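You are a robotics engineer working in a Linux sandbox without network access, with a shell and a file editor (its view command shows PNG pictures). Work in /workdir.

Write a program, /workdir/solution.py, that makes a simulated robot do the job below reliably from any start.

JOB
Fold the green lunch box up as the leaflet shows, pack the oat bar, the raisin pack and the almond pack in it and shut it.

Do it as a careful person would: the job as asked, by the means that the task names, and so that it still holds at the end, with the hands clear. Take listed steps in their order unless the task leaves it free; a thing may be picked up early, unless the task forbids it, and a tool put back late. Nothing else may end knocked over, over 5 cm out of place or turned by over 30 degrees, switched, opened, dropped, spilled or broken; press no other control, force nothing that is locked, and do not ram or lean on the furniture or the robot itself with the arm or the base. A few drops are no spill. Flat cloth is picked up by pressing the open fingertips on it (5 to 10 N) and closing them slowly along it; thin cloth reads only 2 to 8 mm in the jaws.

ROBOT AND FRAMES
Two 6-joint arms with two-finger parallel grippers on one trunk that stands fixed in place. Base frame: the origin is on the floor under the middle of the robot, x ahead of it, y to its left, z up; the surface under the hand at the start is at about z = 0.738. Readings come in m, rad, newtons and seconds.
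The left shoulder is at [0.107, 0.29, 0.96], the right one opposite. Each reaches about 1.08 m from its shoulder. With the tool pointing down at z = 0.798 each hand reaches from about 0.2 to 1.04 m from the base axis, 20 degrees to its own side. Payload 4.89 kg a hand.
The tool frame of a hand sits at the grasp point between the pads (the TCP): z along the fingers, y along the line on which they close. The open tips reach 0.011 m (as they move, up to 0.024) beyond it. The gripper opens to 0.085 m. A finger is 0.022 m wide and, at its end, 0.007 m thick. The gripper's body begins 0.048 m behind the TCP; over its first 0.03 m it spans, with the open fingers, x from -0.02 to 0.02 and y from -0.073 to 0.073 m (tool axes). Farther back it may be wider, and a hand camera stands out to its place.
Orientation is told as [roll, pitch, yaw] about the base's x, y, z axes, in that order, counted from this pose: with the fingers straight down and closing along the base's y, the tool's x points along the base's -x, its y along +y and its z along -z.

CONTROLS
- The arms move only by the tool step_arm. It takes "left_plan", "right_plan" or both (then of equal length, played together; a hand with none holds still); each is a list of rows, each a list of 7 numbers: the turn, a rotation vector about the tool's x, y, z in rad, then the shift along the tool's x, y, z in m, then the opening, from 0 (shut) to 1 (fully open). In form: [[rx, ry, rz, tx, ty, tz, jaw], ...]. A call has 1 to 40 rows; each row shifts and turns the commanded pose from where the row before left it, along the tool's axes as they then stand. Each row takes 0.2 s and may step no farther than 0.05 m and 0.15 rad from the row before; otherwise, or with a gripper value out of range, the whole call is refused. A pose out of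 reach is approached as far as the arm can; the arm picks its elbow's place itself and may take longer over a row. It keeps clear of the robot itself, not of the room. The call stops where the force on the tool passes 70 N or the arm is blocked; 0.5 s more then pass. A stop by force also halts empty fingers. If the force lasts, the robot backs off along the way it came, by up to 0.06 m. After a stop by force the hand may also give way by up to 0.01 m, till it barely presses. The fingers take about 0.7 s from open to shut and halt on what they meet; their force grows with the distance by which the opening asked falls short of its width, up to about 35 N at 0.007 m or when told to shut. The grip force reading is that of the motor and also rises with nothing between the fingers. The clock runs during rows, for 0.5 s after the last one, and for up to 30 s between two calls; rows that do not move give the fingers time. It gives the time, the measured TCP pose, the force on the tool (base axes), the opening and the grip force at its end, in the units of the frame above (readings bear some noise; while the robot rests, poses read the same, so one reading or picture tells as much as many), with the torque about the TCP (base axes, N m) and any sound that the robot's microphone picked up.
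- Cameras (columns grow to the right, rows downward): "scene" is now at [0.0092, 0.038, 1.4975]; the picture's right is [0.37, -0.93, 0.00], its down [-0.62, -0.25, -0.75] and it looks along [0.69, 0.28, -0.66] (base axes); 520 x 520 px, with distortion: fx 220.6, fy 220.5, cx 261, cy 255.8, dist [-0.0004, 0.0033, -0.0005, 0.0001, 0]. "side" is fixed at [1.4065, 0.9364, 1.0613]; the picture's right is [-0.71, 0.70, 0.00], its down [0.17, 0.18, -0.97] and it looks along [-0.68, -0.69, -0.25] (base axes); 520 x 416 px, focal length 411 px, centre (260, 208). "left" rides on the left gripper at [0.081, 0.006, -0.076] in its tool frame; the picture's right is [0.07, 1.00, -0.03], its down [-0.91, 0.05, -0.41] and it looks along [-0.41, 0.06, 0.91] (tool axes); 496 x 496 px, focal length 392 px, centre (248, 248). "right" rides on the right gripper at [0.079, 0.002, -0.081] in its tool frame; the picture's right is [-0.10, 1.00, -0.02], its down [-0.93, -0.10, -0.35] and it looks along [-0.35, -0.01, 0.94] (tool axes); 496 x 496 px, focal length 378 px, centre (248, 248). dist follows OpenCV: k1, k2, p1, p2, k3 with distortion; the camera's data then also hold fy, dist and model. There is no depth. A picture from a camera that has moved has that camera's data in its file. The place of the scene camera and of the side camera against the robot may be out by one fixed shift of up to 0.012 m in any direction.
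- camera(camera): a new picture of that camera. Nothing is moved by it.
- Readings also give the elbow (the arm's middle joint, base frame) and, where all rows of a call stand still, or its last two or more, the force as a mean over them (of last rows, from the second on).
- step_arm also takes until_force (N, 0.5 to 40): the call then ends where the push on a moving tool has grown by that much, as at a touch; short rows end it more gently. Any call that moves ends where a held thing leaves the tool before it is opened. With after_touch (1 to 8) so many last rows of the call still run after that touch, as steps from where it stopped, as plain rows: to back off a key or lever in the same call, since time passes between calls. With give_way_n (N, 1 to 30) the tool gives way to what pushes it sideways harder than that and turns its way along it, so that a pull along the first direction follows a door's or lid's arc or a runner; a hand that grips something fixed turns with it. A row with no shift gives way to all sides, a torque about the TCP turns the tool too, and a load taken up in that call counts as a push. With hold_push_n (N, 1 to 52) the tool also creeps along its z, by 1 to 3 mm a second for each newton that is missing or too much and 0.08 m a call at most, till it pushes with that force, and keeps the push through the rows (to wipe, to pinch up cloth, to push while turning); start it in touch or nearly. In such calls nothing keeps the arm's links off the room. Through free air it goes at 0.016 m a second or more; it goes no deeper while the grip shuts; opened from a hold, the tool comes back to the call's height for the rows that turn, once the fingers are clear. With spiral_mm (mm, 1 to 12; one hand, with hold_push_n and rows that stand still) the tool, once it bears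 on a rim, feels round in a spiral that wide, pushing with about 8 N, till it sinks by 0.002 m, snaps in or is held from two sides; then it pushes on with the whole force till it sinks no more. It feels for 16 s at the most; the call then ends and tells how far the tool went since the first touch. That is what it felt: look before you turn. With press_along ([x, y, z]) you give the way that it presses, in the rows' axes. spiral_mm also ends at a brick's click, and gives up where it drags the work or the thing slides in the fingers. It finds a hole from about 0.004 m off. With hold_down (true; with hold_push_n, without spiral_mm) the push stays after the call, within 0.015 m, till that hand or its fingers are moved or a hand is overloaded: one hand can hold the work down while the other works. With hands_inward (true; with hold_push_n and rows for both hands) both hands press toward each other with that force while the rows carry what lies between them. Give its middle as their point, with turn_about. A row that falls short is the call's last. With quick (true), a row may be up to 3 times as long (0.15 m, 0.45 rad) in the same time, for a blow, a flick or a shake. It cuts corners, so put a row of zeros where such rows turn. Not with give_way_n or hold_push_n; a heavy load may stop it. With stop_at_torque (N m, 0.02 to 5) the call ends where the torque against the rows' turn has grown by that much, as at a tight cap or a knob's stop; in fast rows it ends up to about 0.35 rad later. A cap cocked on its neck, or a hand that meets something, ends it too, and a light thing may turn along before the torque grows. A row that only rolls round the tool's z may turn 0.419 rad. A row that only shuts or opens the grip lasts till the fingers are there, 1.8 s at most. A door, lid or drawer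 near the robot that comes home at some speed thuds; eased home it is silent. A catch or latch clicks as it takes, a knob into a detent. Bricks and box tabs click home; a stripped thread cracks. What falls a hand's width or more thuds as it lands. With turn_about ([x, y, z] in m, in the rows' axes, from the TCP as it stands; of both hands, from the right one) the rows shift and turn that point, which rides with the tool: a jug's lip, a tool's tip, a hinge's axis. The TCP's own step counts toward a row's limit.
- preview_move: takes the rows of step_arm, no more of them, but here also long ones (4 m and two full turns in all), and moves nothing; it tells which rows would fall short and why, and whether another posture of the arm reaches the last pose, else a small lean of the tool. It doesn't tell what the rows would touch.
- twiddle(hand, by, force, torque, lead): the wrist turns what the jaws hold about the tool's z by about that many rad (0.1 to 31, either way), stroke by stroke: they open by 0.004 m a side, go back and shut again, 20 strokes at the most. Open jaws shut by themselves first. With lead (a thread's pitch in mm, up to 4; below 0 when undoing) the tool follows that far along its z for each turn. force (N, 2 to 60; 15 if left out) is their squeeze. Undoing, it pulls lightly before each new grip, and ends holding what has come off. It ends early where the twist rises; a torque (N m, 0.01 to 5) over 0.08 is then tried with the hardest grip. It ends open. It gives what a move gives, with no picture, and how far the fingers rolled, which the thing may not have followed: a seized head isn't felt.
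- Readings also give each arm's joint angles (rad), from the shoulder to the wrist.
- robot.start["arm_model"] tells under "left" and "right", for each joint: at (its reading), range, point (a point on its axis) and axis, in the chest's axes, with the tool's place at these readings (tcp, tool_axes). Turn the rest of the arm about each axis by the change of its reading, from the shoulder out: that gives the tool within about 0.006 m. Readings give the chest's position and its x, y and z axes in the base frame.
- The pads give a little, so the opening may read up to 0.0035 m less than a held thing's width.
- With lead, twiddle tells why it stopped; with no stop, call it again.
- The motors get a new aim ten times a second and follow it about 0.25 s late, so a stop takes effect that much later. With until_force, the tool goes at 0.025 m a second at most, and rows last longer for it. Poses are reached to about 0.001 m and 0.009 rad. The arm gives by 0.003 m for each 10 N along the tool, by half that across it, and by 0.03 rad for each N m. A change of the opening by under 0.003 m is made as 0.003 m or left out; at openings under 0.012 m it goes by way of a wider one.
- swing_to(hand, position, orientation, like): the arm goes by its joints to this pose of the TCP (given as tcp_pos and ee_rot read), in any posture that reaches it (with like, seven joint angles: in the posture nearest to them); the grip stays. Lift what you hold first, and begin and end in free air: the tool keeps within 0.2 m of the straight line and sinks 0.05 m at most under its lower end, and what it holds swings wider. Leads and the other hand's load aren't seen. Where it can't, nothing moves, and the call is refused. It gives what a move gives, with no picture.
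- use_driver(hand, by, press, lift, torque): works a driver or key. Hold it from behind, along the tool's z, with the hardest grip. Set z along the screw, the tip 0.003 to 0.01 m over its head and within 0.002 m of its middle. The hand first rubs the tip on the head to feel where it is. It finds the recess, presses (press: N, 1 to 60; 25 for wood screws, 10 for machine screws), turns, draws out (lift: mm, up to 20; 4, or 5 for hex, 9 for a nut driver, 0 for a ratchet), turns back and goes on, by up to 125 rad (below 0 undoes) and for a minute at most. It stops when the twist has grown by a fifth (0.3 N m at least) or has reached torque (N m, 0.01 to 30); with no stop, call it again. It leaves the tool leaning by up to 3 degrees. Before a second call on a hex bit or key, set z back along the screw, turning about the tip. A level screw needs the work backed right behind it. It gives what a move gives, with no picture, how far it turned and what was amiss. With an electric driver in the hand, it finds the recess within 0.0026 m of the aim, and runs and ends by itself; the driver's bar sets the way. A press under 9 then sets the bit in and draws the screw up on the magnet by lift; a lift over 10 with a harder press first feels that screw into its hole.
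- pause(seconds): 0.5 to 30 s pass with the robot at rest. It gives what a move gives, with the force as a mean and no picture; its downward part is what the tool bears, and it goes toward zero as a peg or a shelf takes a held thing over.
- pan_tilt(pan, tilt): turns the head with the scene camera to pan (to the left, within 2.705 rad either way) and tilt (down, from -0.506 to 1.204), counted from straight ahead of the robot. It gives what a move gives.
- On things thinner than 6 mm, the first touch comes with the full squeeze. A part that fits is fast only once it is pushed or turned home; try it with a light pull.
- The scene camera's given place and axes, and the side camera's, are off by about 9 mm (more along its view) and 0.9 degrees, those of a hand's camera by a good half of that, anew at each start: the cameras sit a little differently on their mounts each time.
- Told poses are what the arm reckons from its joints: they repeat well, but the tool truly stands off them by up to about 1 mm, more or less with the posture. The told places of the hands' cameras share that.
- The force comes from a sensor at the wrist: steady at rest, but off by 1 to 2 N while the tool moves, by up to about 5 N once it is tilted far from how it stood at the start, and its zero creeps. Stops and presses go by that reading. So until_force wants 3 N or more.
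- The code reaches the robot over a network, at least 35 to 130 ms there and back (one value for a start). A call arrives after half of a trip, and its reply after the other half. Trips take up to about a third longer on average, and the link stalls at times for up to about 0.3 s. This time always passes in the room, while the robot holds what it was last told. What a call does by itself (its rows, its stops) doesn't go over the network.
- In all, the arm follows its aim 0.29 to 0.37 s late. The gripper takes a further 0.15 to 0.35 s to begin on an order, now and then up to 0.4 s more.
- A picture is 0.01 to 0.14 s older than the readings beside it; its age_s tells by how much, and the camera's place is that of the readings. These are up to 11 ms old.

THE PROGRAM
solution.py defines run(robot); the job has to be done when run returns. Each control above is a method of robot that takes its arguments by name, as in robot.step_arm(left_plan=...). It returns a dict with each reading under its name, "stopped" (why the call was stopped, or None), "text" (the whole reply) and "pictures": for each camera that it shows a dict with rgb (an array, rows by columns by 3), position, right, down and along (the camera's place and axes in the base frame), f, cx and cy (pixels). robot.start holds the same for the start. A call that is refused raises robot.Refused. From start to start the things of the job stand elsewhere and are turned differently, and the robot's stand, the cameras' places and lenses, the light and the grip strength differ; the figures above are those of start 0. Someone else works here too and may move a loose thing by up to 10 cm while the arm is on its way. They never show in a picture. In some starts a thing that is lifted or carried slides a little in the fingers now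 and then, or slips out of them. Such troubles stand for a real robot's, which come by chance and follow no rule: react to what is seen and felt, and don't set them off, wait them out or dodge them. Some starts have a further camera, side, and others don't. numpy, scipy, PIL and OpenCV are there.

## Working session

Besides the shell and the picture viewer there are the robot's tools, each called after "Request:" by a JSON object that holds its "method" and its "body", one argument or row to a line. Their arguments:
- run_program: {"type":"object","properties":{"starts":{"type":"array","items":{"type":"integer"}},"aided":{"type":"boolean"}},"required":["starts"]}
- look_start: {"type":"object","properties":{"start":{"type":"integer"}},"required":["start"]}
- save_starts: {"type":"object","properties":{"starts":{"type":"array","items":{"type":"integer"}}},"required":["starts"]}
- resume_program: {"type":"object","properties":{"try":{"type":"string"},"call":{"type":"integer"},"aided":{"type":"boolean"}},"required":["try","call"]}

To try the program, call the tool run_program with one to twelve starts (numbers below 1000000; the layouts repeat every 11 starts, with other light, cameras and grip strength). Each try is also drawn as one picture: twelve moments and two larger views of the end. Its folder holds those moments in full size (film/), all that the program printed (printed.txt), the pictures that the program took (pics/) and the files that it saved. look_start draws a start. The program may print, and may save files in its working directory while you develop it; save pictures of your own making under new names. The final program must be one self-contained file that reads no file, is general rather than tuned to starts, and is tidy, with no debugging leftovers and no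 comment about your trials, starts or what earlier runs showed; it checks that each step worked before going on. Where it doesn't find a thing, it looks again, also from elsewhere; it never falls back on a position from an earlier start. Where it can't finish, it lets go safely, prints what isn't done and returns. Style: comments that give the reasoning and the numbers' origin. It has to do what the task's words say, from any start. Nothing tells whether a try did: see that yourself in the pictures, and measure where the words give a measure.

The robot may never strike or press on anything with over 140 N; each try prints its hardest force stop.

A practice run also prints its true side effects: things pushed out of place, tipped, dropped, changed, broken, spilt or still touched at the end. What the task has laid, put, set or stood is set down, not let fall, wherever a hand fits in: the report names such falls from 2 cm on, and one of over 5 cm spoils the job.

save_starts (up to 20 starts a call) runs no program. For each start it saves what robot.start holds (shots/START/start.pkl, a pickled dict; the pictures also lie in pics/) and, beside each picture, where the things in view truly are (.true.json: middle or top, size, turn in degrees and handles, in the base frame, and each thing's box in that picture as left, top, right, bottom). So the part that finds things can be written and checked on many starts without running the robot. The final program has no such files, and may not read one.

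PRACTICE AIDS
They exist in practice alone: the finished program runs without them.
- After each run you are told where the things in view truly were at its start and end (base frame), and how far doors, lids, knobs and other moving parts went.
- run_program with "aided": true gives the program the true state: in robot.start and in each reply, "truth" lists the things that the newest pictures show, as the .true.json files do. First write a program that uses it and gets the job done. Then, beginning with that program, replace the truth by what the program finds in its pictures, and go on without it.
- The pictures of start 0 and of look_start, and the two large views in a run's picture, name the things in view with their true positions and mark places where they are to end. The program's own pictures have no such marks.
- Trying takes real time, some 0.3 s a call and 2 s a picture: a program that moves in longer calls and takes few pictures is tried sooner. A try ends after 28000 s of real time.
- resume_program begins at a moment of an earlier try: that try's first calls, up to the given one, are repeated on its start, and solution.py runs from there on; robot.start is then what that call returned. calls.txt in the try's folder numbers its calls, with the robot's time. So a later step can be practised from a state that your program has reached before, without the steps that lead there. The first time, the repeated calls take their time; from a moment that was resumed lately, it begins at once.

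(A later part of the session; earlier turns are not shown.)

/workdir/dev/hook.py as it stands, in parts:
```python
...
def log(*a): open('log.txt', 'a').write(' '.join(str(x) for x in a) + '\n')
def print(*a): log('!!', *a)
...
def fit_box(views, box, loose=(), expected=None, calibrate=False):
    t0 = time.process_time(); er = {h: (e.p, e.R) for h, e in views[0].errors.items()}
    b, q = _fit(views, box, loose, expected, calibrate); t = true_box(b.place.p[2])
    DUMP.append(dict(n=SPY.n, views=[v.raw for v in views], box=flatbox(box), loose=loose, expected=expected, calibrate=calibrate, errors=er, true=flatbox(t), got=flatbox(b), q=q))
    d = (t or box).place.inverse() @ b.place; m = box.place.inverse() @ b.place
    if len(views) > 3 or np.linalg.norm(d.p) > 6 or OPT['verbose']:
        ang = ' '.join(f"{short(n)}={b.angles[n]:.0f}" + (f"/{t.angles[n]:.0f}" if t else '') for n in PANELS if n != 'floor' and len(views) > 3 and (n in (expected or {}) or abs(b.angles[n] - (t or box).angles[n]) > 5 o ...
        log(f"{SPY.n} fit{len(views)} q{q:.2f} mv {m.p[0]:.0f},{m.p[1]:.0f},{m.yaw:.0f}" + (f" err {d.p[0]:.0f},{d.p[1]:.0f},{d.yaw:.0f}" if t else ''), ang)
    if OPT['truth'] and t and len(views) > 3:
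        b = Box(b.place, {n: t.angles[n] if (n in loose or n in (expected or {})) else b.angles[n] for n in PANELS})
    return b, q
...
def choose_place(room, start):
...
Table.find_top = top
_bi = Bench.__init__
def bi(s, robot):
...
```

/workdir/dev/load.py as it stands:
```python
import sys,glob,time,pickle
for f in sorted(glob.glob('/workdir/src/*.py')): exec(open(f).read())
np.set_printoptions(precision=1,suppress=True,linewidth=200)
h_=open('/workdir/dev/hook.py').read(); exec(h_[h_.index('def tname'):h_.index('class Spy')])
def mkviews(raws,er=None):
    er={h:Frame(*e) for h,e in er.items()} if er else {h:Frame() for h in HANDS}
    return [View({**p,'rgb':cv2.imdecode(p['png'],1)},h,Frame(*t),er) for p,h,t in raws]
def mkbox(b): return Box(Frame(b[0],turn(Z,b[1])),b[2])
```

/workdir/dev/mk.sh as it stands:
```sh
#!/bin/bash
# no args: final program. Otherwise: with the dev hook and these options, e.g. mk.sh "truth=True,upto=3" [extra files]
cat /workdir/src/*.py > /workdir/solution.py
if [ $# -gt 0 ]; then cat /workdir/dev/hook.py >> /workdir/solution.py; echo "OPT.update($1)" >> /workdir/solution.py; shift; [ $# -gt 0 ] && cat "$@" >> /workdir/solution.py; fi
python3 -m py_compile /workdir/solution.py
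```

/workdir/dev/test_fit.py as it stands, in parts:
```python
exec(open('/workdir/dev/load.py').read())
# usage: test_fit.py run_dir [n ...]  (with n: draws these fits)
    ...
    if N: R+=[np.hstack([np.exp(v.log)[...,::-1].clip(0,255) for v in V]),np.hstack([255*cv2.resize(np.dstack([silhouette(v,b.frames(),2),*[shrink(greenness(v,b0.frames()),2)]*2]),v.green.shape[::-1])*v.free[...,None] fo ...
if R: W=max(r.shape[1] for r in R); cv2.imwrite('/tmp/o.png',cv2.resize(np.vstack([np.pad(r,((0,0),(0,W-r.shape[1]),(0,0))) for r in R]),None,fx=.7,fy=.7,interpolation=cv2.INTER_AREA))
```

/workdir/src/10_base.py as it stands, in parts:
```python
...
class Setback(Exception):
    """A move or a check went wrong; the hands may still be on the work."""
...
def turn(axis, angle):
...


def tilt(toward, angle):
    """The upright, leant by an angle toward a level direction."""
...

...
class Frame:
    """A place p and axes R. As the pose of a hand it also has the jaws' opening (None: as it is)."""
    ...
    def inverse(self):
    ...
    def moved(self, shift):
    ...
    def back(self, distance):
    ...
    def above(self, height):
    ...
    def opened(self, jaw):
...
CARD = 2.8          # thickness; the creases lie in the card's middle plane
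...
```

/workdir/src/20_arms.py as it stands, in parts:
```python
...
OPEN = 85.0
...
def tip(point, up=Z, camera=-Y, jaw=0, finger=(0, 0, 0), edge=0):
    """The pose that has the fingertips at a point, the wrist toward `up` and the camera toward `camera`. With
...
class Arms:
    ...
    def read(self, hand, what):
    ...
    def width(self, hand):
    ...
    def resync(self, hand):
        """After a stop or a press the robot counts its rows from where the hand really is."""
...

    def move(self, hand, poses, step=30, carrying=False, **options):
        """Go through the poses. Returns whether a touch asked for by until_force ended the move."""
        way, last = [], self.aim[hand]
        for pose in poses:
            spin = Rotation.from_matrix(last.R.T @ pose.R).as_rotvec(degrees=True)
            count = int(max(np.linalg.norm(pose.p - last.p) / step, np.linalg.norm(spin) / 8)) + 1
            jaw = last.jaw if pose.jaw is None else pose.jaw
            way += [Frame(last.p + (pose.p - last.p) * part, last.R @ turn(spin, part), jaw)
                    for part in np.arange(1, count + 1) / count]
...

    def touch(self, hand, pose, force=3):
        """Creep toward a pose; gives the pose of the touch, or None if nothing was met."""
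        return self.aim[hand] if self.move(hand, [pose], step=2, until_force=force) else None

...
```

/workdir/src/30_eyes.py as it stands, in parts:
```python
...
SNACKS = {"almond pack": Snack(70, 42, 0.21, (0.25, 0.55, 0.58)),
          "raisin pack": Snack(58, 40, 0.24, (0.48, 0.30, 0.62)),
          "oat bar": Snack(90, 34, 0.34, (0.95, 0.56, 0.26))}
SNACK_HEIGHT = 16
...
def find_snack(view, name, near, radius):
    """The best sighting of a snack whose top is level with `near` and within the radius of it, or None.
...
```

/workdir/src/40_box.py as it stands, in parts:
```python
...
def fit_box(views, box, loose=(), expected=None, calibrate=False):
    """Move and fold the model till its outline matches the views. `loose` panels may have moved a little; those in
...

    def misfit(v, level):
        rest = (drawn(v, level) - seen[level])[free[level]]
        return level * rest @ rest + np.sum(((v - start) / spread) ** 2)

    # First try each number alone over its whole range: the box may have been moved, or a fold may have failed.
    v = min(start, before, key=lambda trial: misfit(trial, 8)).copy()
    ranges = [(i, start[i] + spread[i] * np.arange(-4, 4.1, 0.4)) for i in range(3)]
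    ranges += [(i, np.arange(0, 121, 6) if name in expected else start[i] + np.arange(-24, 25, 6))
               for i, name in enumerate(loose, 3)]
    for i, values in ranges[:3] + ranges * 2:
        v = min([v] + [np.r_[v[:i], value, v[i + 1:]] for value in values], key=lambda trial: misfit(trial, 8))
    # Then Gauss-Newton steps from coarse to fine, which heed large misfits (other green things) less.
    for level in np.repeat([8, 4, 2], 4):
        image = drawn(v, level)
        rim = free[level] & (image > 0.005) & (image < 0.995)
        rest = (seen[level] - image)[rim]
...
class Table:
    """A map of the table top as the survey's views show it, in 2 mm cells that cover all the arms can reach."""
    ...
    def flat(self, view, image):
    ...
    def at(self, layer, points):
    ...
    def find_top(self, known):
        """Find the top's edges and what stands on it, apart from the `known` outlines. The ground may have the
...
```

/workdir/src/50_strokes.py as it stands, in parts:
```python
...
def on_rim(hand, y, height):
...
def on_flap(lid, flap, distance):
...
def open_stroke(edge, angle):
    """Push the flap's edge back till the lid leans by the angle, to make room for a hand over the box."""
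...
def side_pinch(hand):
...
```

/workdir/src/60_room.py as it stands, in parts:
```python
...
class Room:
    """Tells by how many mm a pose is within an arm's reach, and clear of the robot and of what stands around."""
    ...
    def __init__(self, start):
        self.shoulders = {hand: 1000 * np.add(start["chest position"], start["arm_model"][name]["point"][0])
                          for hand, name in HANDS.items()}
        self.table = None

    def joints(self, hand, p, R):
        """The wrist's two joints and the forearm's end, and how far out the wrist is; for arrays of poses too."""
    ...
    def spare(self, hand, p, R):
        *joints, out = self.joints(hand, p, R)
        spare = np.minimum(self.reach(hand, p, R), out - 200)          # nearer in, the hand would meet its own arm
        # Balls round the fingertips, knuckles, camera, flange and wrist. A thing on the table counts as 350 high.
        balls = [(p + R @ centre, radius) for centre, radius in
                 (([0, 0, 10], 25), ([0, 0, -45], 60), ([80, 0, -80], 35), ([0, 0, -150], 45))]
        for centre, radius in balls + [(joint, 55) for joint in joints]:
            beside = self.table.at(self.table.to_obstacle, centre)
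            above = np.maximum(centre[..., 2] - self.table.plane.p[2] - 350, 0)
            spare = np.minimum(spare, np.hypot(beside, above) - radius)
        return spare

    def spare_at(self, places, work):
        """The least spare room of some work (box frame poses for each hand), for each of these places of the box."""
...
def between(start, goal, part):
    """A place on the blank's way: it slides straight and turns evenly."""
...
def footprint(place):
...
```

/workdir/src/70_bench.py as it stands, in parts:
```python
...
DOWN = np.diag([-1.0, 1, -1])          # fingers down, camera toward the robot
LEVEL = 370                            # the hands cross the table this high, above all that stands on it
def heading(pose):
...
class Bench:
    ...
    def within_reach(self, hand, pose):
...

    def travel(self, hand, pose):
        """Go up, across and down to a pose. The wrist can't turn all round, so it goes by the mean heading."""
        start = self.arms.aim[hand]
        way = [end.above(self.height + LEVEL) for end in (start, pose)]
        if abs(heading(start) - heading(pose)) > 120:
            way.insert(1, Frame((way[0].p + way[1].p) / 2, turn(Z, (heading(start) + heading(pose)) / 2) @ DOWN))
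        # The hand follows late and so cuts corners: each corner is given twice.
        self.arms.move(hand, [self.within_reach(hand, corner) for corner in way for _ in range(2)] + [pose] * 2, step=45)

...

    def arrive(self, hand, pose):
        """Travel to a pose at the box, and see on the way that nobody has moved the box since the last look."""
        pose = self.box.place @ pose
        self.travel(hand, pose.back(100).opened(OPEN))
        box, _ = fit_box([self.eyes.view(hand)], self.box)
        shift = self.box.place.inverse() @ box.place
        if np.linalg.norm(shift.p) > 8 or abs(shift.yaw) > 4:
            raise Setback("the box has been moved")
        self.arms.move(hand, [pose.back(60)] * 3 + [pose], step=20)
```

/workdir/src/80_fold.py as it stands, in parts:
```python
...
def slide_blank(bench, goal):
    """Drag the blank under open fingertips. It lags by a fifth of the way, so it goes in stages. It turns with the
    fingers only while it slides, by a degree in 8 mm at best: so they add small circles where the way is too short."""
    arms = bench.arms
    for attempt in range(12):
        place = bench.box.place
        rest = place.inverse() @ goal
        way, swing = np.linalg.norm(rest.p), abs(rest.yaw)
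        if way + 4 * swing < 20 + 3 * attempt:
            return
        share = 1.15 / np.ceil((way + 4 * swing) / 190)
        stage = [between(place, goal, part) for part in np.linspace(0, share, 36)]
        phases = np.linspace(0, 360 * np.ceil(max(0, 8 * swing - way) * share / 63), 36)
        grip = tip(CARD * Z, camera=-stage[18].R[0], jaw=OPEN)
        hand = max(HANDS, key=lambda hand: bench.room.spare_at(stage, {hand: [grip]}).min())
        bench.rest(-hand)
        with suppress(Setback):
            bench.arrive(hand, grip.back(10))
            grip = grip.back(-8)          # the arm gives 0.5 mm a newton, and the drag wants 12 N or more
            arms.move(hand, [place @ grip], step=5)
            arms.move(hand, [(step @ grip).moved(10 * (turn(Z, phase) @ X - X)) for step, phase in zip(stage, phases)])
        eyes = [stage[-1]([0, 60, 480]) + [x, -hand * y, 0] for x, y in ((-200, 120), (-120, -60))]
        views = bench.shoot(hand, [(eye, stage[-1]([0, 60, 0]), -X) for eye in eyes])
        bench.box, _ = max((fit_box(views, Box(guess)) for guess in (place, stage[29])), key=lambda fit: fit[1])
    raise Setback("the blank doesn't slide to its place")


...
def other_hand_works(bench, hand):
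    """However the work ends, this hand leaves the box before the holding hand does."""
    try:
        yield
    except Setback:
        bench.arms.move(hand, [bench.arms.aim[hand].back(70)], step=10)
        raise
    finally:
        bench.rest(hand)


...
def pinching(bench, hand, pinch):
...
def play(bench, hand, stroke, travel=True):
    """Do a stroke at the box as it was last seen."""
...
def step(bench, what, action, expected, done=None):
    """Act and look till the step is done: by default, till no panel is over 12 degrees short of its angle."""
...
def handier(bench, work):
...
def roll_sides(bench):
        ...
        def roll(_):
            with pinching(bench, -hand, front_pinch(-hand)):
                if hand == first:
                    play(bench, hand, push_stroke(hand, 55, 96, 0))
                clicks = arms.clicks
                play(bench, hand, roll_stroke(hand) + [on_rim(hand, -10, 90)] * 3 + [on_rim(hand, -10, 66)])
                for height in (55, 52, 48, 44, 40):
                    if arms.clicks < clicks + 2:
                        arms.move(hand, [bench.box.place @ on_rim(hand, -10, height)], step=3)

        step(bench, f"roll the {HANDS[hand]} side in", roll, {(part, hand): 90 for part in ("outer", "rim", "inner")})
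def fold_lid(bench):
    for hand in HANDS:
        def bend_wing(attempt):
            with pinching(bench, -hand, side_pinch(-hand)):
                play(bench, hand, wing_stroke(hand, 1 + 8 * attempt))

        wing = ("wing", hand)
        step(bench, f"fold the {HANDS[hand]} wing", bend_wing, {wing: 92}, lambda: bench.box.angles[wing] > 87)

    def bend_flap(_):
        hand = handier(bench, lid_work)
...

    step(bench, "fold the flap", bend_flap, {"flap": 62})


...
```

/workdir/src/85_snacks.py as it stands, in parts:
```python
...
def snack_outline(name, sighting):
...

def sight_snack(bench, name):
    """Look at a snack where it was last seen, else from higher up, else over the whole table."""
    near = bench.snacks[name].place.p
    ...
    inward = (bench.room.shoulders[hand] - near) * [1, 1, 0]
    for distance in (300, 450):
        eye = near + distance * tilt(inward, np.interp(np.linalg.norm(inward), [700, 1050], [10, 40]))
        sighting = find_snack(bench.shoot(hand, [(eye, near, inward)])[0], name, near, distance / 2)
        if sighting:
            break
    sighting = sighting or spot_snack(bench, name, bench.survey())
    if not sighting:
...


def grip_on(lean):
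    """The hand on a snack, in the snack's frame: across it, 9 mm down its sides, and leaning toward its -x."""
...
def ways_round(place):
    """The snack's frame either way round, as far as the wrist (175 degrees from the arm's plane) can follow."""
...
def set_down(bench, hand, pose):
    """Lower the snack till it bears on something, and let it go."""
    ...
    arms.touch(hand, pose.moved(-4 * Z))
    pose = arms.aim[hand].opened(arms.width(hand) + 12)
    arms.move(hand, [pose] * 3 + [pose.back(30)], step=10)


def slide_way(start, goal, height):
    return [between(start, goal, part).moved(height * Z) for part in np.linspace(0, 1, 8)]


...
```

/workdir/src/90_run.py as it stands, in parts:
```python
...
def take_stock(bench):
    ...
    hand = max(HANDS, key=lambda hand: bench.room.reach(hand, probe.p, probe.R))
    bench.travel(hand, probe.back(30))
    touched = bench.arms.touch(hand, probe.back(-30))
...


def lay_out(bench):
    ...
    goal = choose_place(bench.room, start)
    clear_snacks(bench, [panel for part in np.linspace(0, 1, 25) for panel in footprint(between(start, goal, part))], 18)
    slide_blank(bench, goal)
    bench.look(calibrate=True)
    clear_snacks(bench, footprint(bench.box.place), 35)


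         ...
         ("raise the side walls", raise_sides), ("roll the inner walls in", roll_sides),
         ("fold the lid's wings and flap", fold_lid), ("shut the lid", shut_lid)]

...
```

```bash
cd /workdir && python3 - <<'E'
p='/workdir/src/20_arms.py'; s=open(p).read()
a=s.index('    def move(self'); b=s.index('    def touch')
s=s[:a]+'''    def steps(self, hand, poses, step):
        """The way through the poses in rows of at most `step` mm and 8 degrees."""
        way = [self.aim[hand]]
        for pose in poses:
            last = way[-1]
            spin = Rotation.from_matrix(last.R.T @ pose.R).as_rotvec(degrees=True)
            count = int(max(np.linalg.norm(pose.p - last.p) / step, np.linalg.norm(spin) / 8)) + 1
            jaw = last.jaw if pose.jaw is None else pose.jaw
            way += [Frame(last.p + (pose.p - last.p) * part, last.R @ turn(spin, part), jaw)
                    for part in np.arange(1, count + 1) / count]
        return way[1:]

    def row(self, hand, pose):
        change, self.aim[hand] = self.aim[hand].inverse() @ pose, pose
        return np.r_[Rotation.from_matrix(change.R).as_rotvec(), change.p / 1000, np.clip(pose.jaw / OPEN, 0, 1)].tolist()

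    def move(self, hand, poses, **options):
        return self.move_together({hand: poses}, **options)

    def move_together(self, poses, step=30, carrying=False, **options):
        """Take each hand through its poses. Returns whether a touch asked for by until_force ended the move."""
        ways = {hand: self.steps(hand, poses[hand], step) for hand in poses}
        done, count, repeats = 0, max(map(len, ways.values())), 0
        while done < count:
            plans = {HANDS[hand] + "_plan": [self.row(hand, way[min(i, len(way) - 1)]) for i in range(count)[done:done + 40]]
                     for hand, way in ways.items()}
            self.reply = self.robot.step_arm(**plans, **options)
            text, stopped = self.reply["text"], self.reply["stopped"]
            self.clicks += text.count("click")
            if not stopped and "out of reach" not in text:
                done += 40
                continue
            for hand in ways:
                self.resync(hand)
            if "held thing left" in text:
                if carrying or repeats == 6:
                    raise Setback("it slipped out of the fingers")
                # Also told when card slides off a finger, as it is meant to: carry on from that row.
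                done += int(text.split("stopped in row ")[1].split()[0].strip(":")) - 1
                repeats += 1
            elif stopped and "until_force" in options:
                return True
            else:
                raise Setback(f"the arm stopped: {stopped or 'out of reach'}")
        return False

'''+s[b:]
open(p,'w').write(s)

p='/workdir/src/70_bench.py'; s=open(p).read()
a=s.index('    def travel'); b=s.index('    def arrive')
s=s[:a]+'''    def way_to(self, hand, pose):
        """Up, across and down to a pose. The wrist can't turn all round, so wide turns go by the mean heading."""
        start = self.arms.aim[hand]
        way = [end.above(self.height + LEVEL) for end in (start, pose)]
        if abs(heading(start) - heading(pose)) > 120:
            way.insert(1, Frame((way[0].p + way[1].p) / 2, turn(Z, (heading(start) + heading(pose)) / 2) @ DOWN))
        # The hand follows late and so cuts corners: each corner is given twice.
        return [self.within_reach(hand, corner) for corner in way for _ in range(2)] + [pose] * 2

    def travel(self, hand, pose):
        self.arms.move(hand, self.way_to(hand, pose), step=45)

    def rest(self, hand):
        """Out of the other arm's way altogether."""
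        pose = Frame([420, -350 * hand, self.height + LEVEL], DOWN, OPEN)
        if np.linalg.norm(self.arms.aim[hand].p - pose.p) > 20:
            self.travel(hand, pose)

    def camera_pose(self, hand, eye, target, camera=-X):
        return self.within_reach(hand, self.eyes.pose(hand, eye, target, camera))

    def shoot(self, hand, *shot):
        """A picture by one hand, while the other rests."""
        self.rest(-hand)
        self.travel(hand, self.camera_pose(hand, *shot))
        return self.eyes.view(hand)

    def shoot_both(self, poses):
        self.arms.move_together({hand: self.way_to(hand, pose) for hand, pose in poses.items()}, step=45)
        return [self.eyes.view(hand) for hand in poses]

    def survey(self):
        """Views of the whole table from 540 mm up, some 120 mm apart, so that the wood looks alike in neighbours."""
        near = [(x, y, 120, 1) for x, y in ((400, 70), (480, 160), (390, 240), (470, 330))]
        far = [(x, y, 230, 1.4) for x, y in ((590, 300), (660, 200), (600, 100))]
        return [self.shoot(hand, (x, -hand * y, self.height + 540), (x + ahead, -hand * y * outward, self.height))
                for hand in HANDS for x, y, ahead, outward in near + far]

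    def lookout(self, hand, number=0):
        """Poses from which a hand sees the box: from its side, from the front corner, and two more from other
        distances and turns, which tell a camera's shift from its tilt."""
        place = self.box.place
        eye, target, camera = np.multiply([((190, 110, 420), (0, 30, 40), (1, 0, 0)),
                                           ((190, -170, 420), (0, 30, 40), (1, -2, 0)),
                                           ((150, 20, 540), (0, 60, 0), (0, -1, 0)),
                                           ((150, -40, 260), (130, 20, 0), (0, -1, 0))][number], [hand, 1, 1])
        return self.camera_pose(hand, place(eye), place(target), place.R @ camera)

    def look(self, expected=None, calibrate=False):
        """Measure the box from four sides. `expected` has the angles that the last step should have left."""
        for hand in HANDS:
            if hand * self.box.place.inverse()(self.arms.aim[hand].p)[0] < 60:          # first back to its own side
                self.travel(hand, self.lookout(hand))
        views = [view for number in range(4 if calibrate else 2)
                 for view in self.shoot_both({hand: self.lookout(hand, number) for hand in HANDS})]
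        bent = [name for name, angle in self.box.angles.items() if angle]
        box, quality = fit_box(views, self.box, bent, expected, calibrate)
        if quality < 0.75:
            raise Setback("the box isn't where or how it should be")
        self.box = box

'''+s[b:]
open(p,'w').write(s)

p='/workdir/src/80_fold.py'; s=open(p).read()
s=s.replace("views = bench.shoot(hand, [(eye, stage[-1]([0, 60, 0]), -X) for eye in eyes])","views = [bench.shoot(hand, eye, stage[-1]([0, 60, 0])) for eye in eyes]")
s=s.replace("    finally:\n        bench.rest(hand)","    finally:\n        bench.travel(hand, bench.lookout(hand))")
s=s.replace('''                for height in (55, 52, 48, 44, 40):
                    if arms.clicks < clicks + 2:
                        arms.move(hand, [bench.box.place @ on_rim(hand, -10, height)], step=3)
''','''                for height in (48, 44, 40):
                    arms.move(hand, [bench.box.place @ on_rim(hand, -10, height)] * 3, step=2)
                    if arms.clicks >= clicks + 2:
                        break
''').replace("bench.box.angles[wing] > 87","bench.box.angles[wing] > 89").replace("{wing: 92}","{wing: 95}")
s=s.replace('''    step(bench, "fold the flap", bend_flap, {"flap": 62})
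''','''    def lean_back(attempt):
        hand = handier(bench, lid_work)
        edge = on_flap(bench.box.angles["lid"], bench.box.angles["flap"], 49.4)
        with pinching(bench, -hand, side_pinch(-hand)):
            play(bench, hand, open_stroke(edge, -38 - 8 * attempt))

    step(bench, "fold the flap", bend_flap, {"flap": 62})
    step(bench, "lean the lid back", lean_back, {"lid": -18}, lambda: bench.box.angles["lid"] < -12)
''')
open(p,'w').write(s)
p='/workdir/src/40_box.py'; s=open(p).read()
s=s.replace("np.arange(0, 121, 6)","np.arange(-30, 121, 6)"); open(p,'w').write(s)

p='/workdir/src/85_snacks.py'; s=open(p).read()
s=s.replace("bench.shoot(hand, [(eye, near, inward)])[0]","bench.shoot(hand, eye, near, inward)").replace("arms.width(hand) + 12","arms.width(hand) + 10")
a=s.index('def slide_way')
s=s[:a]+'''def slide_way(*places):
    """The snack carried low through these places: 24 mm clear the other snacks, and a slip does no harm."""
    return [between(start, goal, part).moved(24 * Z) for start, goal in zip(places, places[1:])
            for part in np.linspace(0, 1, 6)]


def carry(bench, name, hand, place, lean, way):
    """Pick a snack up, take it along a way of its own frames and set it down at the last."""
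    grip = grip_on(lean)
    place = pick(bench, name, hand, place, lean)
    try:
        bench.arms.move(hand, [place.moved(24 * Z) @ grip] * 2 + [step @ grip for step in way[1:-1]], step=16, carrying=True)
        set_down(bench, hand, way[-1] @ grip)
    finally:
        last = bench.arms.aim[hand] @ grip.inverse()
        bench.snacks[name] = bench.snacks[name]._replace(place=Frame([*last.p[:2], place.p[2]]))


def drag_snack(bench, name, hand, goal):
    """Draw a snack that can't be gripped where it lies under the fingertips. Leaning them away reaches farther."""
    arms, top = bench.arms, bench.snacks[name].place.p
    inward = (bench.room.shoulders[hand] - top) * [1, 1, 0]
    poses = [tip(top + Z * 7 * np.sin(np.radians(lean)), tilt(inward, lean), side * np.cross(Z, inward))
             for lean in range(0, 61, 5) for side in (-1, 1)]
    pose = max((pose for pose in poses if abs(heading(pose)) < 150),
               key=lambda pose: min(bench.room.spare(hand, pose.p, pose.R), 12))
    shift = (goal - top) * min(1, 180 / np.linalg.norm(goal - top))
    bench.rest(-hand)
    bench.travel(hand, pose.back(60).moved(40 * Z).opened(OPEN))
    sighting = find_snack(bench.eyes.view(hand), name, top, 30)
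    if not sighting or np.linalg.norm(sighting.place.p - top) > 12:
        raise Setback(f"the {name} has been moved")
    arms.move(hand, [pose.back(60).moved(40 * Z)] * 3 + [pose.moved(12 * Z)], step=20)
    touched = arms.touch(hand, pose.moved(-7 * Z))
    if not touched:
        raise Setback(f"the fingers missed the {name}")
    pose = touched.moved(-2.5 * Z)          # 5 N, which food bears without a dent
    arms.move(hand, [pose] * 2 + [pose.moved(shift)] * 2, step=12)
    bench.snacks[name] = sighting._replace(place=Frame(top + shift))


def shift_snack(bench, name, outlines, yaw):
    """Move a snack to, or toward, the nearest spot that is well clear of these outlines and all else."""
    room, table, grip = bench.room, bench.room.table, grip_on(0)
    spots = np.array([(x, y, bench.height + SNACK_HEIGHT) for x in range(330, 960, 15) for y in range(-600, 601, 15)])
    goals = [Frame(spot, turn(Z, yaw)) for spot in spots]
    others = [snack_outline(other, sighting) for other, sighting in bench.snacks.items() if other != name]
    free = np.min([table.at(table.to_edge, spots) - 50, table.at(table.distances(others), spots) - 70,
                   table.at(table.distances(outlines), spots) - 65], 0)
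    options = []
    for hand in HANDS:
        there = np.minimum(free, room.spare_at(goals, {hand: [grip]}) - 30).clip(None, 35)
        for place in ways_round(bench.snacks[name].place):
            here = room.spare_at([place], {hand: [grip]})[0]
            merit = there + min(here, 15) - 0.03 * np.linalg.norm(spots - place.p, axis=1) - 0.02 * abs(place.yaw - yaw)
            options.append((merit.max(), here, hand, place, goals[merit.argmax()]))
    _, here, hand, place, goal = max(options, key=lambda option: option[0])
    if here > 0:
        carry(bench, name, hand, place, 0, slide_way(place, goal) + [goal])
    else:
        drag_snack(bench, name, hand, goal.p)


def handle_snack(bench, name, what, action, done):
    for attempt in range(9):
        if done():
            return
        if attempt < 8:
            try:
                action()
            except Setback as setback:
                print(f"{what}: {setback}")
            sight_snack(bench, name)
    raise Setback(f"could not {what}")


def clear_snacks(bench, places, margin):
    """Set those snacks aside that lie within the margin of the flat blank at any of these places."""
    table, outlines = bench.room.table, [panel for place in places for panel in footprint(place)]
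    distances = table.distances(outlines)
    for name in SNACKS:
        handle_snack(bench, name, f"set the {name} aside", lambda: shift_snack(bench, name, outlines, places[-1].yaw + 90),
                     lambda: table.at(distances, snack_outline(name, bench.snacks[name])).min() > margin)


# ---------------------------------------------------------------- packing

def packed(bench, name):
    x, y, _ = np.abs(bench.box.place.inverse()(bench.snacks[name].place.p))
    return x < 80 and y < 50


def berth(bench, name, side):
    """Where a snack that comes from this side goes (box frame), and how the hand leans on it. The two packs lie
    side by side, a finger apart, and are rolled inward so that the knuckles clear the side walls. The bar is too long
    to join them and goes on top, slanting so that the hand passes between the wing and the front wall."""
    if name == "oat bar":
        return Frame([-8 * side, 3, CARD + 2 * SNACK_HEIGHT], turn(Z, 90 + 60 * side)), 13
    for other in SNACKS:
        if other != name and packed(bench, other):
            side = -np.sign(bench.box.place.inverse()(bench.snacks[other].place.p)[0])
    x = SNACKS[name].width * bench.snacks[name].scale / 2 + 10
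    return Frame([x * side, 2, CARD + SNACK_HEIGHT + 3], turn(Y, -10 * side) @ turn(Z, 90)), 22


def pack_snack(bench, name):
    """Carry a snack low round the box to its front corner, over the wall there and in from under the flap."""
    room, box = bench.room, bench.box.place
    outline = [box([(-93, -56, 0), (93, -56, 0), (93, 105, 0), (-93, 105, 0)])]          # with the lid leant back
    room.to_box = room.table.distances(outline)
    x, y, z = box.inverse()(bench.snacks[name].place.p)
    side = 1 if x > 0 else -1
    goal, lean = berth(bench, name, side)
    gates = ([(np.clip(x, -180, 180), -135)] if y < -135 else
             [(180 * side, np.clip(y, -45, 260))] * bool(abs(x) < 180) + [(180 * side, -45)])
    gates = [Frame([*gate, z], turn(Z, goal.yaw)) for gate in gates]
    inside = [gates[-1].moved(72 * Z)] + [Frame([goal.p[0], y, z], goal.R) for y, z in ((-42, 88), (-5, 82), (1, 50))]
    options = []
    for hand in HANDS:
        for place in ways_round(bench.snacks[name].place):
            way = slide_way(place, *(box @ gate for gate in gates))
            spare = min(room.spare_at(way, {hand: [grip_on(lean)]}).min(), 135 - max(abs(step.yaw) for step in way))
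            options.append((min(spare, 20) + 10 * (hand == side) - 0.05 * abs(place.yaw - way[-1].yaw), spare, hand, place, way))
    options = [option for option in options if option[1] > 5]
    if not options:
        return shift_snack(bench, name, outline, box.yaw + 90)
    _, _, hand, place, way = max(options, key=lambda option: option[0])
    carry(bench, name, hand, place, lean, way + [box @ step for step in inside for _ in range(2)] + [box @ goal])
    pose = bench.arms.aim[hand]
    bench.arms.move(hand, [(box @ step @ grip_on(lean)).opened(pose.jaw) for step in inside[2:0:-1]])


def pack_snacks(bench):
    for name in SNACKS:
        sight_snack(bench, name)
        handle_snack(bench, name, f"pack the {name}", lambda: pack_snack(bench, name), lambda: packed(bench, name))
        bench.look()


'''
s=s.replace('''    for distance in (300, 450):
        eye = near + distance * tilt(inward, np.interp(np.linalg.norm(inward), [700, 1050], [10, 40]))
        sighting = find_snack(bench.shoot(hand, eye, near, inward), name, near, distance / 2)
        if sighting:
            break
''','''    sighting = sight_in_box(bench, name, hand) if any(bench.box.angles.values()) and packed(bench, name) else None
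    for distance in (300, 450):
        eye = near + distance * tilt(inward, np.interp(np.linalg.norm(inward), [700, 1050], [10, 40]))
        sighting = sighting or find_snack(bench.shoot(hand, eye, near, inward), name, near, distance / 2)
''').replace('''def sight_snack(''','''def sight_in_box(bench, name, hand):
    """Look for a snack in the open box, on its floor or on another snack."""
    box = bench.box.place
    view = bench.shoot(hand, box([15 * hand, -70, 370]), box([0, 0, 0]), -box.R[:, 1])
    sightings = [find_snack(view, name, box(Z * (CARD + layer * SNACK_HEIGHT)), 70) for layer in (1, 2)]
    return min(filter(None, sightings), key=lambda sighting: abs(sighting.scale - bench.snacks[name].scale), default=None)


def sight_snack(''').replace("for distance in (300, 450)","for distance in (380, 500)")
open(p,'w').write(s)

p='/workdir/src/60_room.py'; s=open(p).read()
s=s.replace("        self.table = None\n","        self.table = None\n        self.to_box = np.full(Table.SIZE[::-1], np.inf)          # the box counts too while snacks are fetched\n")
s=s.replace("beside = self.table.at(self.table.to_obstacle, centre)","beside = np.minimum(self.table.at(self.table.to_obstacle, centre), self.table.at(self.to_box, centre))")
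open(p,'w').write(s)
p='/workdir/src/85_snacks.py'; s=open(p).read()
s=s.replace("        bench.look()\n\n\n","        bench.look()\n    bench.room.to_box[:] = np.inf\n\n\n"); open(p,'w').write(s)
p='/workdir/src/90_run.py'; s=open(p).read()
s=s.replace("[panel for part in np.linspace(0, 1, 25) for panel in footprint(between(start, goal, part))], 18)","[between(start, goal, part) for part in np.linspace(0, 1, 25)], 18)").replace("clear_snacks(bench, footprint(bench.box.place), 35)","clear_snacks(bench, [bench.box.place], 35)")
s=s.replace('fold_lid), ("shut','fold_lid), ("pack the snacks", pack_snacks), ("shut').replace("    bench.travel(hand, probe.back(30))","    bench.rest(-hand)\n    bench.travel(hand, probe.back(30))")
s=s.replace("    bench.look(calibrate=True)\n    clear_snacks(bench, [bench.box.place], 35)\n","    clear_snacks(bench, [bench.box.place], 35)\n    bench.look(calibrate=True)\n")
open(p,'w').write(s)
p='/workdir/dev/hook.py'; s=open(p).read()
s=s.replace("_bi = Bench","""_ss = sight_snack
def sight_snack(bench, name):
    _ss(bench, name); g = bench.snacks[name]; t = SPY.T.get(name); b = bench.box.place.inverse() @ g.place
    log(SPY.n, name[:3], 'box %.0f,%.0f,%.0f yaw %.0f s%.2f q%.2f' % (*b.p, b.yaw, g.scale, g.score), 'err %.0f,%.0f' % tuple(g.place.p[:2] - 1000 * np.array(t['centre'][:2])) + f" tilt {t['tilt']}" if t else '')
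_pick = pick
def pick(bench, name, hand, place, lean):
    r = _pick(bench, name, hand, place, lean); a = bench.arms; log(SPY.n, 'pick', HANDS[hand], 'jaw %.1f w %.1f F %.0f' % (a.aim[hand].jaw, a.width(hand), a.read(hand, 'grasp_force')), SPY.T.get(name, {}).get('size', '')); return r
_bi = Bench""")
s=s.replace("or abs(b.angles[n] - (t or box).angles[n]) > 5 or abs(b.angles[n] - box.angles[n]) > 6))","or n[0] not in ('rim', 'inner') and (abs(b.angles[n] - (t or box).angles[n]) > 7 or abs(b.angles[n] - box.angles[n]) > 9)))")
open(p,'w').write(s)
E
cat > dev/test_plan.py <<'E'
exec(open('/workdir/dev/load.py').read()); T=[]
for f in sys.argv[1:]:
    D=pickle.load(open(f+'/survey.pkl','rb')); V=mkviews(D['views']); tb=Table(V,D['height']); box=mkbox(D['box']); t=time.time()
    tb.find_top(D['known']); room=Room(D['start']); room.table=tb
    try: g=choose_place(room,box.place)
    except Setback as e: print(e); g=box.place
    print(f.split('_')[-1],g.p[:2],round(g.yaw),'%.0fs'%(time.time()-t),*[w.__name__[:-5]+str([int(room.spare_at([g],w(h))[0]) for h in HANDS]) for w in(side_work,back_work,push_work,front_work,lid_work)])
    col=(sum(tb.flat(v,np.exp(v.log))*m[...,None] for v,m in zip(V,tb.seen))/np.maximum(sum(tb.seen),1)[...,None]).clip(0,255).astype('uint8')[...,::-1].copy()
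    for m,c in((tb.to_edge>0,(255,255,0)),(tb.to_obstacle==0,(0,0,255)),(tb.distances(footprint(g))<3,(0,255,255))): cv2.drawContours(col,cv2.findContours(np.uint8(m),1,1)[0],-1,c,2)
    T.append(cv2.putText(cv2.resize(col.transpose(1,0,2)[::-1,::-1][:,40:-80],None,fx=.5,fy=.5,interpolation=cv2.INTER_AREA),f.split('_')[-1],(3,14),0,.5,(0,255,255)))
while len(T)%4:T.append(T[0]*0)
cv2.imwrite('/tmp/o.png',np.vstack([np.hstack(T[i:i+4]) for i in range(0,len(T),4)]))
E
dev/mk.sh "truth=False"
```

```text
(no output)
```

Request:
{"method": "run_program", "body": {
  "starts": [0,2,3,8],
  "aided": true
}}

```text
start 0: the program ran to its end; ended at 270 s after 123 calls; force stops 0; side effects: none; picture: runs/039_start0/film.png
truly, at the start (base frame, m): green lunch box middle [0.788, 0.311, 0.739], turned -148.0 degrees; oat bar middle [1.1, 0.37, 0.746], turned -80.0 degrees; green lunch box inside top [0.79, 0.307, 0.741], turned -148.0 degrees; raisin pack middle [0.569, 0.049, 0.745], turned 63.0 degrees; almond pack middle [0.989, 0.563, 0.745], turned -96.0 degrees; green lunch box right front ear middle [0.652, 0.32, 0.739], turned to 0.0 degrees (shut 90.0, open 0.0); green lunch box right inner wall middle [0.636, 0.216, 0.739], turned to -0.0 degrees (shut 90.0, open 0.0); green lunch box right wall top middle [0.662, 0.232, 0.739], turned to -0.0 degrees (shut 90.0, open 0.0); green lunch box front wall middle [0.745, 0.38, 0.739], turned to -0.0 degrees (shut 90.0, open 0.0); green lunch box right outer wall middle [0.688, 0.248, 0.739], turned to 0.0 degrees (shut 90.0, open 0.0); green lunch box right back ear middle [0.737, 0.184, 0.739], turned to -0.0 degrees (shut 90.0, open 0.0); green lunch box right lid wing middle [0.79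, 0.12, 0.739], turned to 0.0 degrees (shut 90.0, open 0.0); green lunch box left front ear middle [0.84, 0.438, 0.739], turned to 0.0 degrees (shut 90.0, open 0.0)
truly, at the end (base frame, m): green lunch box middle [0.525, -0.061, 0.739], turned -91.0 degrees; oat bar middle [1.1, 0.37, 0.746], turned -80.0 degrees; green lunch box inside top [0.529, -0.061, 0.741], turned -91.0 degrees; raisin pack middle [0.676, -0.283, 0.745], turned 0.0 degrees; almond pack middle [0.989, 0.563, 0.745], turned -96.0 degrees; green lunch box left front ear middle [0.447, 0.052, 0.739], turned to 0.1 degrees (shut 90.0, open 0.0); green lunch box right front ear middle [0.442, -0.17, 0.739], turned to 0.0 degrees (shut 90.0, open 0.0); green lunch box right wall top middle [0.522, -0.21, 0.739], turned to -0.0 degrees (shut 90.0, open 0.0); green lunch box right outer wall middle [0.522, -0.179, 0.739], turned to 0.2 degrees (shut 90.0, open 0.0); green lunch box right inner wall middle [0.521, -0.24, 0.739], turned to -0.0 degrees (shut 90.0, open 0.0); green lunch box left outer wall middle [0.527, 0.058, 0.739], turned to 0.0 degrees (shut 90.0, open 0.0); green lunch box left wall top middle [0.528, 0.089, 0.739], turned to 0.0 degrees (shut 90.0, open 0.0); green lunch box left inner wall middle [0.529, 0.119, 0.739], turned to -0.0 degrees (shut 90.0, open 0.0); green lunch box front wall middle [0.444, -0.059, 0.739], turned to 0.1 degrees (shut 90.0, open 0.0); green lunch box right back ear middle [0.603, -0.173, 0.739], turned to 0.0 degrees (shut 90.0, open 0.0); green lunch box left back ear middle [0.607, 0.048, 0.739], turned to 0.1 degrees (shut 90.0, open 0.0)
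truly, parts that move: green lunch box right front ear turns from 90 (shut) to 0 (open) degrees: 0 at the start, 0 to 0 on the way, 0 at the end; green lunch box right inner wall turns from 90 (shut) to 0 (open) degrees: -0 at the start, -0 to -0 on the way, -0 at the end; green lunch box right wall top turns from 90 (shut) to 0 (open) degrees: -0 at the start, -0 to -0 on the way, -0 at the end; green lunch box front wall turns from 90 (shut) to 0 (open) degrees: -0 at the start, -0 to 0.1 on the way, 0.1 at the end; green lunch box right outer wall turns from 90 (shut) to 0 (open) degrees: 0 at the start, 0 to 0.2 on the way, 0.2 at the end; green lunch box right back ear turns from 90 (shut) to 0 (open) degrees: -0 at the start, -0 to -0 on the way, 0 at the end; green lunch box right lid wing turns from 90 (shut) to 0 (open) degrees: 0 at the start, 0 to 0.1 on the way, 0.1 at the end; green lunch box left front ear turns from 90 (shut) to 0 (open) degrees: 0 at the start, 0 to 0.1 on the way, 0.1 at the end

start 2: the program ran to its end; ended at 111 s after 49 calls; force stops 3, the hardest at 106 N; side effects: none; picture: runs/039_start2/film.png
truly, at the start (base frame, m): green lunch box middle [0.748, -0.289, 0.735], turned 14.0 degrees; oat bar middle [0.508, -0.226, 0.741], turned 10.0 degrees; green lunch box inside top [0.747, -0.285, 0.736], turned 14.0 degrees; raisin pack middle [1.031, -0.336, 0.741], turned -141.0 degrees; almond pack middle [0.48, -0.329, 0.74], turned -47.0 degrees; green lunch box tuck flap middle [0.692, -0.058, 0.734], turned to 0.0 degrees (shut 90.0, open 0.0); green lunch box left lid wing middle [0.613, -0.155, 0.734], turned to 0.0 degrees (shut 90.0, open 0.0); green lunch box lid middle [0.71, -0.132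, 0.734], turned to 0.0 degrees (shut 90.0, open 0.0); green lunch box right lid wing middle [0.806, -0.108, 0.734], turned to 0.0 degrees (shut 90.0, open 0.0); green lunch box back wall middle [0.728, -0.21, 0.734], turned to -0.0 degrees (shut 90.0, open 0.0); green lunch box left back ear middle [0.621, -0.237, 0.734], turned to 0.0 degrees (shut 90.0, open 0.0); green lunch box right back ear middle [0.837, -0.185, 0.734], turned to -0.0 degrees (shut 90.0, open 0.0); green lunch box left outer wall middle [0.633, -0.317, 0.735], turned to 0.0 degrees (shut 90.0, open 0.0); leaflet middle [0.969, 0.084, 0.866], turned -9.0 degrees; green lunch box left wall top middle [0.603, -0.324, 0.735], turned to -0.0 degrees (shut 90.0, open 0.0); green lunch box left inner wall middle [0.573, -0.332, 0.735], turned to -0.0 degrees (shut 90.0, open 0.0)
truly, at the end (base frame, m): green lunch box middle [0.748, -0.289, 0.734], turned 14.0 degrees; oat bar middle [0.508, -0.226, 0.741], turned 10.0 degrees; green lunch box inside top [0.747, -0.285, 0.736], turned 14.0 degrees; raisin pack middle [1.031, -0.336, 0.741], turned -141.0 degrees; almond pack middle [0.48, -0.329, 0.74], turned -47.0 degrees; green lunch box left inner wall middle [0.573, -0.332, 0.734], turned to 0.0 degrees (shut 90.0, open 0.0); green lunch box left wall top middle [0.603, -0.324, 0.734], turned to 0.0 degrees (shut 90.0, open 0.0); green lunch box left outer wall middle [0.633, -0.317, 0.734], turned to -0.0 degrees (shut 90.0, open 0.0); green lunch box left front ear middle [0.659, -0.393, 0.734], turned to -0.0 degrees (shut 90.0, open 0.0)
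truly, parts that move: green lunch box tuck flap turns from 90 (shut) to 0 (open) degrees: 0 at the start, 0 to 0 on the way, -0 at the end; green lunch box left lid wing turns from 90 (shut) to 0 (open) degrees: 0 at the start, 0 to 0 on the way, 0 at the end; green lunch box lid turns from 90 (shut) to 0 (open) degrees: 0 at the start, 0 to 0 on the way, 0 at the end; green lunch box right lid wing turns from 90 (shut) to 0 (open) degrees: 0 at the start, 0 to 0 on the way, 0 at the end; green lunch box back wall turns from 90 (shut) to 0 (open) degrees: -0 at the start, -0 to -0 on the way, -0 at the end; green lunch box left back ear turns from 90 (shut) to 0 (open) degrees: 0 at the start, 0 to 0 on the way, 0 at the end; green lunch box right back ear turns from 90 (shut) to 0 (open) degrees: -0 at the start, -0 to -0 on the way, 0 at the end; green lunch box left outer wall turns from 90 (shut) to 0 (open) degrees: 0 at the start, 0 to 0 on the way, -0 at the end

start 3: the program ran to its end; ended at 115 s after 60 calls; force stops 0; side effects: none; picture: runs/039_start3/film.png
truly, at the start (base frame, m): green lunch box middle [0.76, -0.322, 0.737], turned -3.0 degrees; oat bar middle [0.578, -0.046, 0.744], turned 111.0 degrees; green lunch box inside top [0.761, -0.318, 0.739], turned -3.0 degrees; raisin pack middle [0.494, -0.141, 0.744], turned -176.0 degrees; almond pack middle [1.115, -0.377, 0.744], turned 0.0 degrees; green lunch box left front ear middle [0.646, -0.397, 0.737], turned to 0.0 degrees (shut 90.0, open 0.0); green lunch box left lid wing middle [0.669, -0.155, 0.737], turned to 0.0 degrees (shut 90.0, open 0.0); green lunch box left inner wall middle [0.581, -0.313, 0.737], turned to -0.0 degrees (shut 90.0,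 open 0.0); green lunch box left wall top middle [0.611, -0.315, 0.737], turned to -0.0 degrees (shut 90.0, open 0.0); green lunch box front wall middle [0.757, -0.403, 0.737], turned to -0.0 degrees (shut 90.0, open 0.0); green lunch box left outer wall middle [0.642, -0.316, 0.737], turned to 0.0 degrees (shut 90.0, open 0.0); green lunch box tuck flap middle [0.772, -0.084, 0.737], turned to 0.0 degrees (shut 90.0, open 0.0); green lunch box left back ear middle [0.653, -0.236, 0.737], turned to 0.0 degrees (shut 90.0, open 0.0); green lunch box lid middle [0.768, -0.16, 0.737], turned to 0.0 degrees (shut 90.0, open 0.0); leaflet middle [0.868, 0.122, 0.868], turned 13.0 degrees; green lunch box right front ear middle [0.868, -0.407, 0.737], turned to 0.0 degrees (shut 90.0, open 0.0)
truly, at the end (base frame, m): green lunch box middle [0.761, -0.322, 0.737], turned -3.0 degrees; oat bar middle [0.578, -0.046, 0.744], turned 111.0 degrees; green lunch box inside top [0.761, -0.318, 0.739], turned -3.0 degrees; raisin pack middle [0.36, -0.286, 0.744], turned -160.0 degrees; almond pack middle [1.115, -0.377, 0.744], turned 0.0 degrees; green lunch box left inner wall middle [0.581, -0.313, 0.737], turned to -0.0 degrees (shut 90.0, open 0.0); green lunch box left wall top middle [0.612, -0.315, 0.737], turned to -0.0 degrees (shut 90.0, open 0.0); green lunch box left outer wall middle [0.642, -0.316, 0.737], turned to 0.0 degrees (shut 90.0, open 0.0); green lunch box left back ear middle [0.654, -0.236, 0.737], turned to 0.0 degrees (shut 90.0, open 0.0); green lunch box left front ear middle [0.646, -0.397, 0.737], turned to 0.0 degrees (shut 90.0, open 0.0); green lunch box left lid wing middle [0.669, -0.155, 0.737], turned to 0.0 degrees (shut 90.0, open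 0.0)
truly, parts that move: green lunch box left front ear turns from 90 (shut) to 0 (open) degrees: 0 at the start, 0 to 0 on the way, 0 at the end; green lunch box left lid wing turns from 90 (shut) to 0 (open) degrees: 0 at the start, 0 to 0 on the way, 0 at the end; green lunch box left inner wall turns from 90 (shut) to 0 (open) degrees: -0 at the start, -0 to -0 on the way, -0 at the end; green lunch box left wall top turns from 90 (shut) to 0 (open) degrees: -0 at the start, -0 to -0 on the way, -0 at the end; green lunch box front wall turns from 90 (shut) to 0 (open) degrees: -0 at the start, -0 to -0 on the way, 0 at the end; green lunch box left outer wall turns from 90 (shut) to 0 (open) degrees: 0 at the start, 0 to 0 on the way, 0 at the end; green lunch box tuck flap turns from 90 (shut) to 0 (open) degrees: 0 at the start, 0 to 0 on the way, 0 at the end; green lunch box left back ear turns from 90 (shut) to 0 (open) degrees: 0 at the start, 0 to 0 on the way, 0 at the end

start 8: the program ran to its end; ended at 215 s after 101 calls; force stops 0; side effects: none; picture: runs/039_start8/film.png
truly, at the start (base frame, m): green lunch box middle [0.769, 0.359, 0.732], turned -143.0 degrees; oat bar middle [0.643, 0.081, 0.738], turned 9.0 degrees; green lunch box inside top [0.771, 0.356, 0.734], turned -143.0 degrees; raisin pack middle [1.047, 0.438, 0.738], turned -19.0 degrees; almond pack middle [0.865, 0.653, 0.738], turned -110.0 degrees; bagged loaf middle [0.736, -0.21, 0.894], turned -115.0 degrees; green lunch box front wall middle [0.72, 0.425, 0.732], turned to -0.0 degrees (shut 90.0, open 0.0); green lunch box right front ear middle [0.632, 0.358, 0.732], turned to 0.0 degrees (shut 90.0, open 0.0); green lunch box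 left front ear middle [0.81, 0.49, 0.732], turned to 0.0 degrees (shut 90.0, open 0.0); green lunch box right inner wall middle [0.624, 0.252, 0.732], turned to -0.0 degrees (shut 90.0, open 0.0); green lunch box right outer wall middle [0.673, 0.289, 0.732], turned to 0.0 degrees (shut 90.0, open 0.0); green lunch box right wall top middle [0.649, 0.27, 0.732], turned to -0.0 degrees (shut 90.0, open 0.0); green lunch box right lid wing middle [0.785, 0.17, 0.732], turned to 0.0 degrees (shut 90.0, open 0.0); green lunch box right back ear middle [0.727, 0.229, 0.732], turned to -0.0 degrees (shut 90.0, open 0.0); green lunch box left outer wall middle [0.864, 0.43, 0.732], turned to 0.0 degrees (shut 90.0, open 0.0)
truly, at the end (base frame, m): green lunch box middle [0.701, 0.212, 0.732], turned -94.0 degrees; oat bar middle [0.512, 0.029, 0.738], turned 0.0 degrees; green lunch box inside top [0.705, 0.212, 0.734], turned -94.0 degrees; raisin pack middle [1.047, 0.438, 0.738], turned -19.0 degrees; almond pack middle [0.865, 0.653, 0.738], turned -110.0 degrees; green lunch box left front ear middle [0.629, 0.328, 0.732], turned to 0.1 degrees (shut 90.0, open 0.0); green lunch box right front ear middle [0.613, 0.107, 0.732], turned to 0.0 degrees (shut 90.0, open 0.0); green lunch box right wall top middle [0.691, 0.063, 0.732], turned to -0.0 degrees (shut 90.0, open 0.0); green lunch box right outer wall middle [0.693, 0.094, 0.732], turned to 0.2 degrees (shut 90.0, open 0.0); green lunch box left wall top middle [0.712, 0.361, 0.732], turned to 0.0 degrees (shut 90.0, open 0.0); green lunch box left outer wall middle [0.71, 0.33, 0.732], turned to 0.1 degrees (shut 90.0, open 0.0); green lunch box right inner wall middle [0.689, 0.033, 0.732], turned to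 -0.0 degrees (shut 90.0, open 0.0); green lunch box left inner wall middle [0.714, 0.391, 0.732], turned to -0.0 degrees (shut 90.0, open 0.0); bagged loaf middle [0.736, -0.21, 0.894], turned -115.0 degrees; green lunch box front wall middle [0.62, 0.218, 0.732], turned to 0.1 degrees (shut 90.0, open 0.0); green lunch box right back ear middle [0.773, 0.096, 0.732], turned to 0.0 degrees (shut 90.0, open 0.0)
truly, parts that move: green lunch box front wall turns from 90 (shut) to 0 (open) degrees: -0 at the start, -0 to 0.1 on the way, 0.1 at the end; green lunch box right front ear turns from 90 (shut) to 0 (open) degrees: 0 at the start, 0 to 0 on the way, 0 at the end; green lunch box left front ear turns from 90 (shut) to 0 (open) degrees: 0 at the start, 0 to 0.1 on the way, 0.1 at the end; green lunch box right inner wall turns from 90 (shut) to 0 (open) degrees: -0 at the start, -0 to -0 on the way, -0 at the end; green lunch box right outer wall turns from 90 (shut) to 0 (open) degrees: 0 at the start, 0 to 0.2 on the way, 0.2 at the end; green lunch box right wall top turns from 90 (shut) to 0 (open) degrees: -0 at the start, -0 to -0 on the way, -0 at the end; green lunch box right lid wing turns from 90 (shut) to 0 (open) degrees: 0 at the start, 0 to 0 on the way, 0 at the end; green lunch box right back ear turns from 90 (shut) to 0 (open) degrees: -0 at the start, -0 to -0 on the way, 0 at the end
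```

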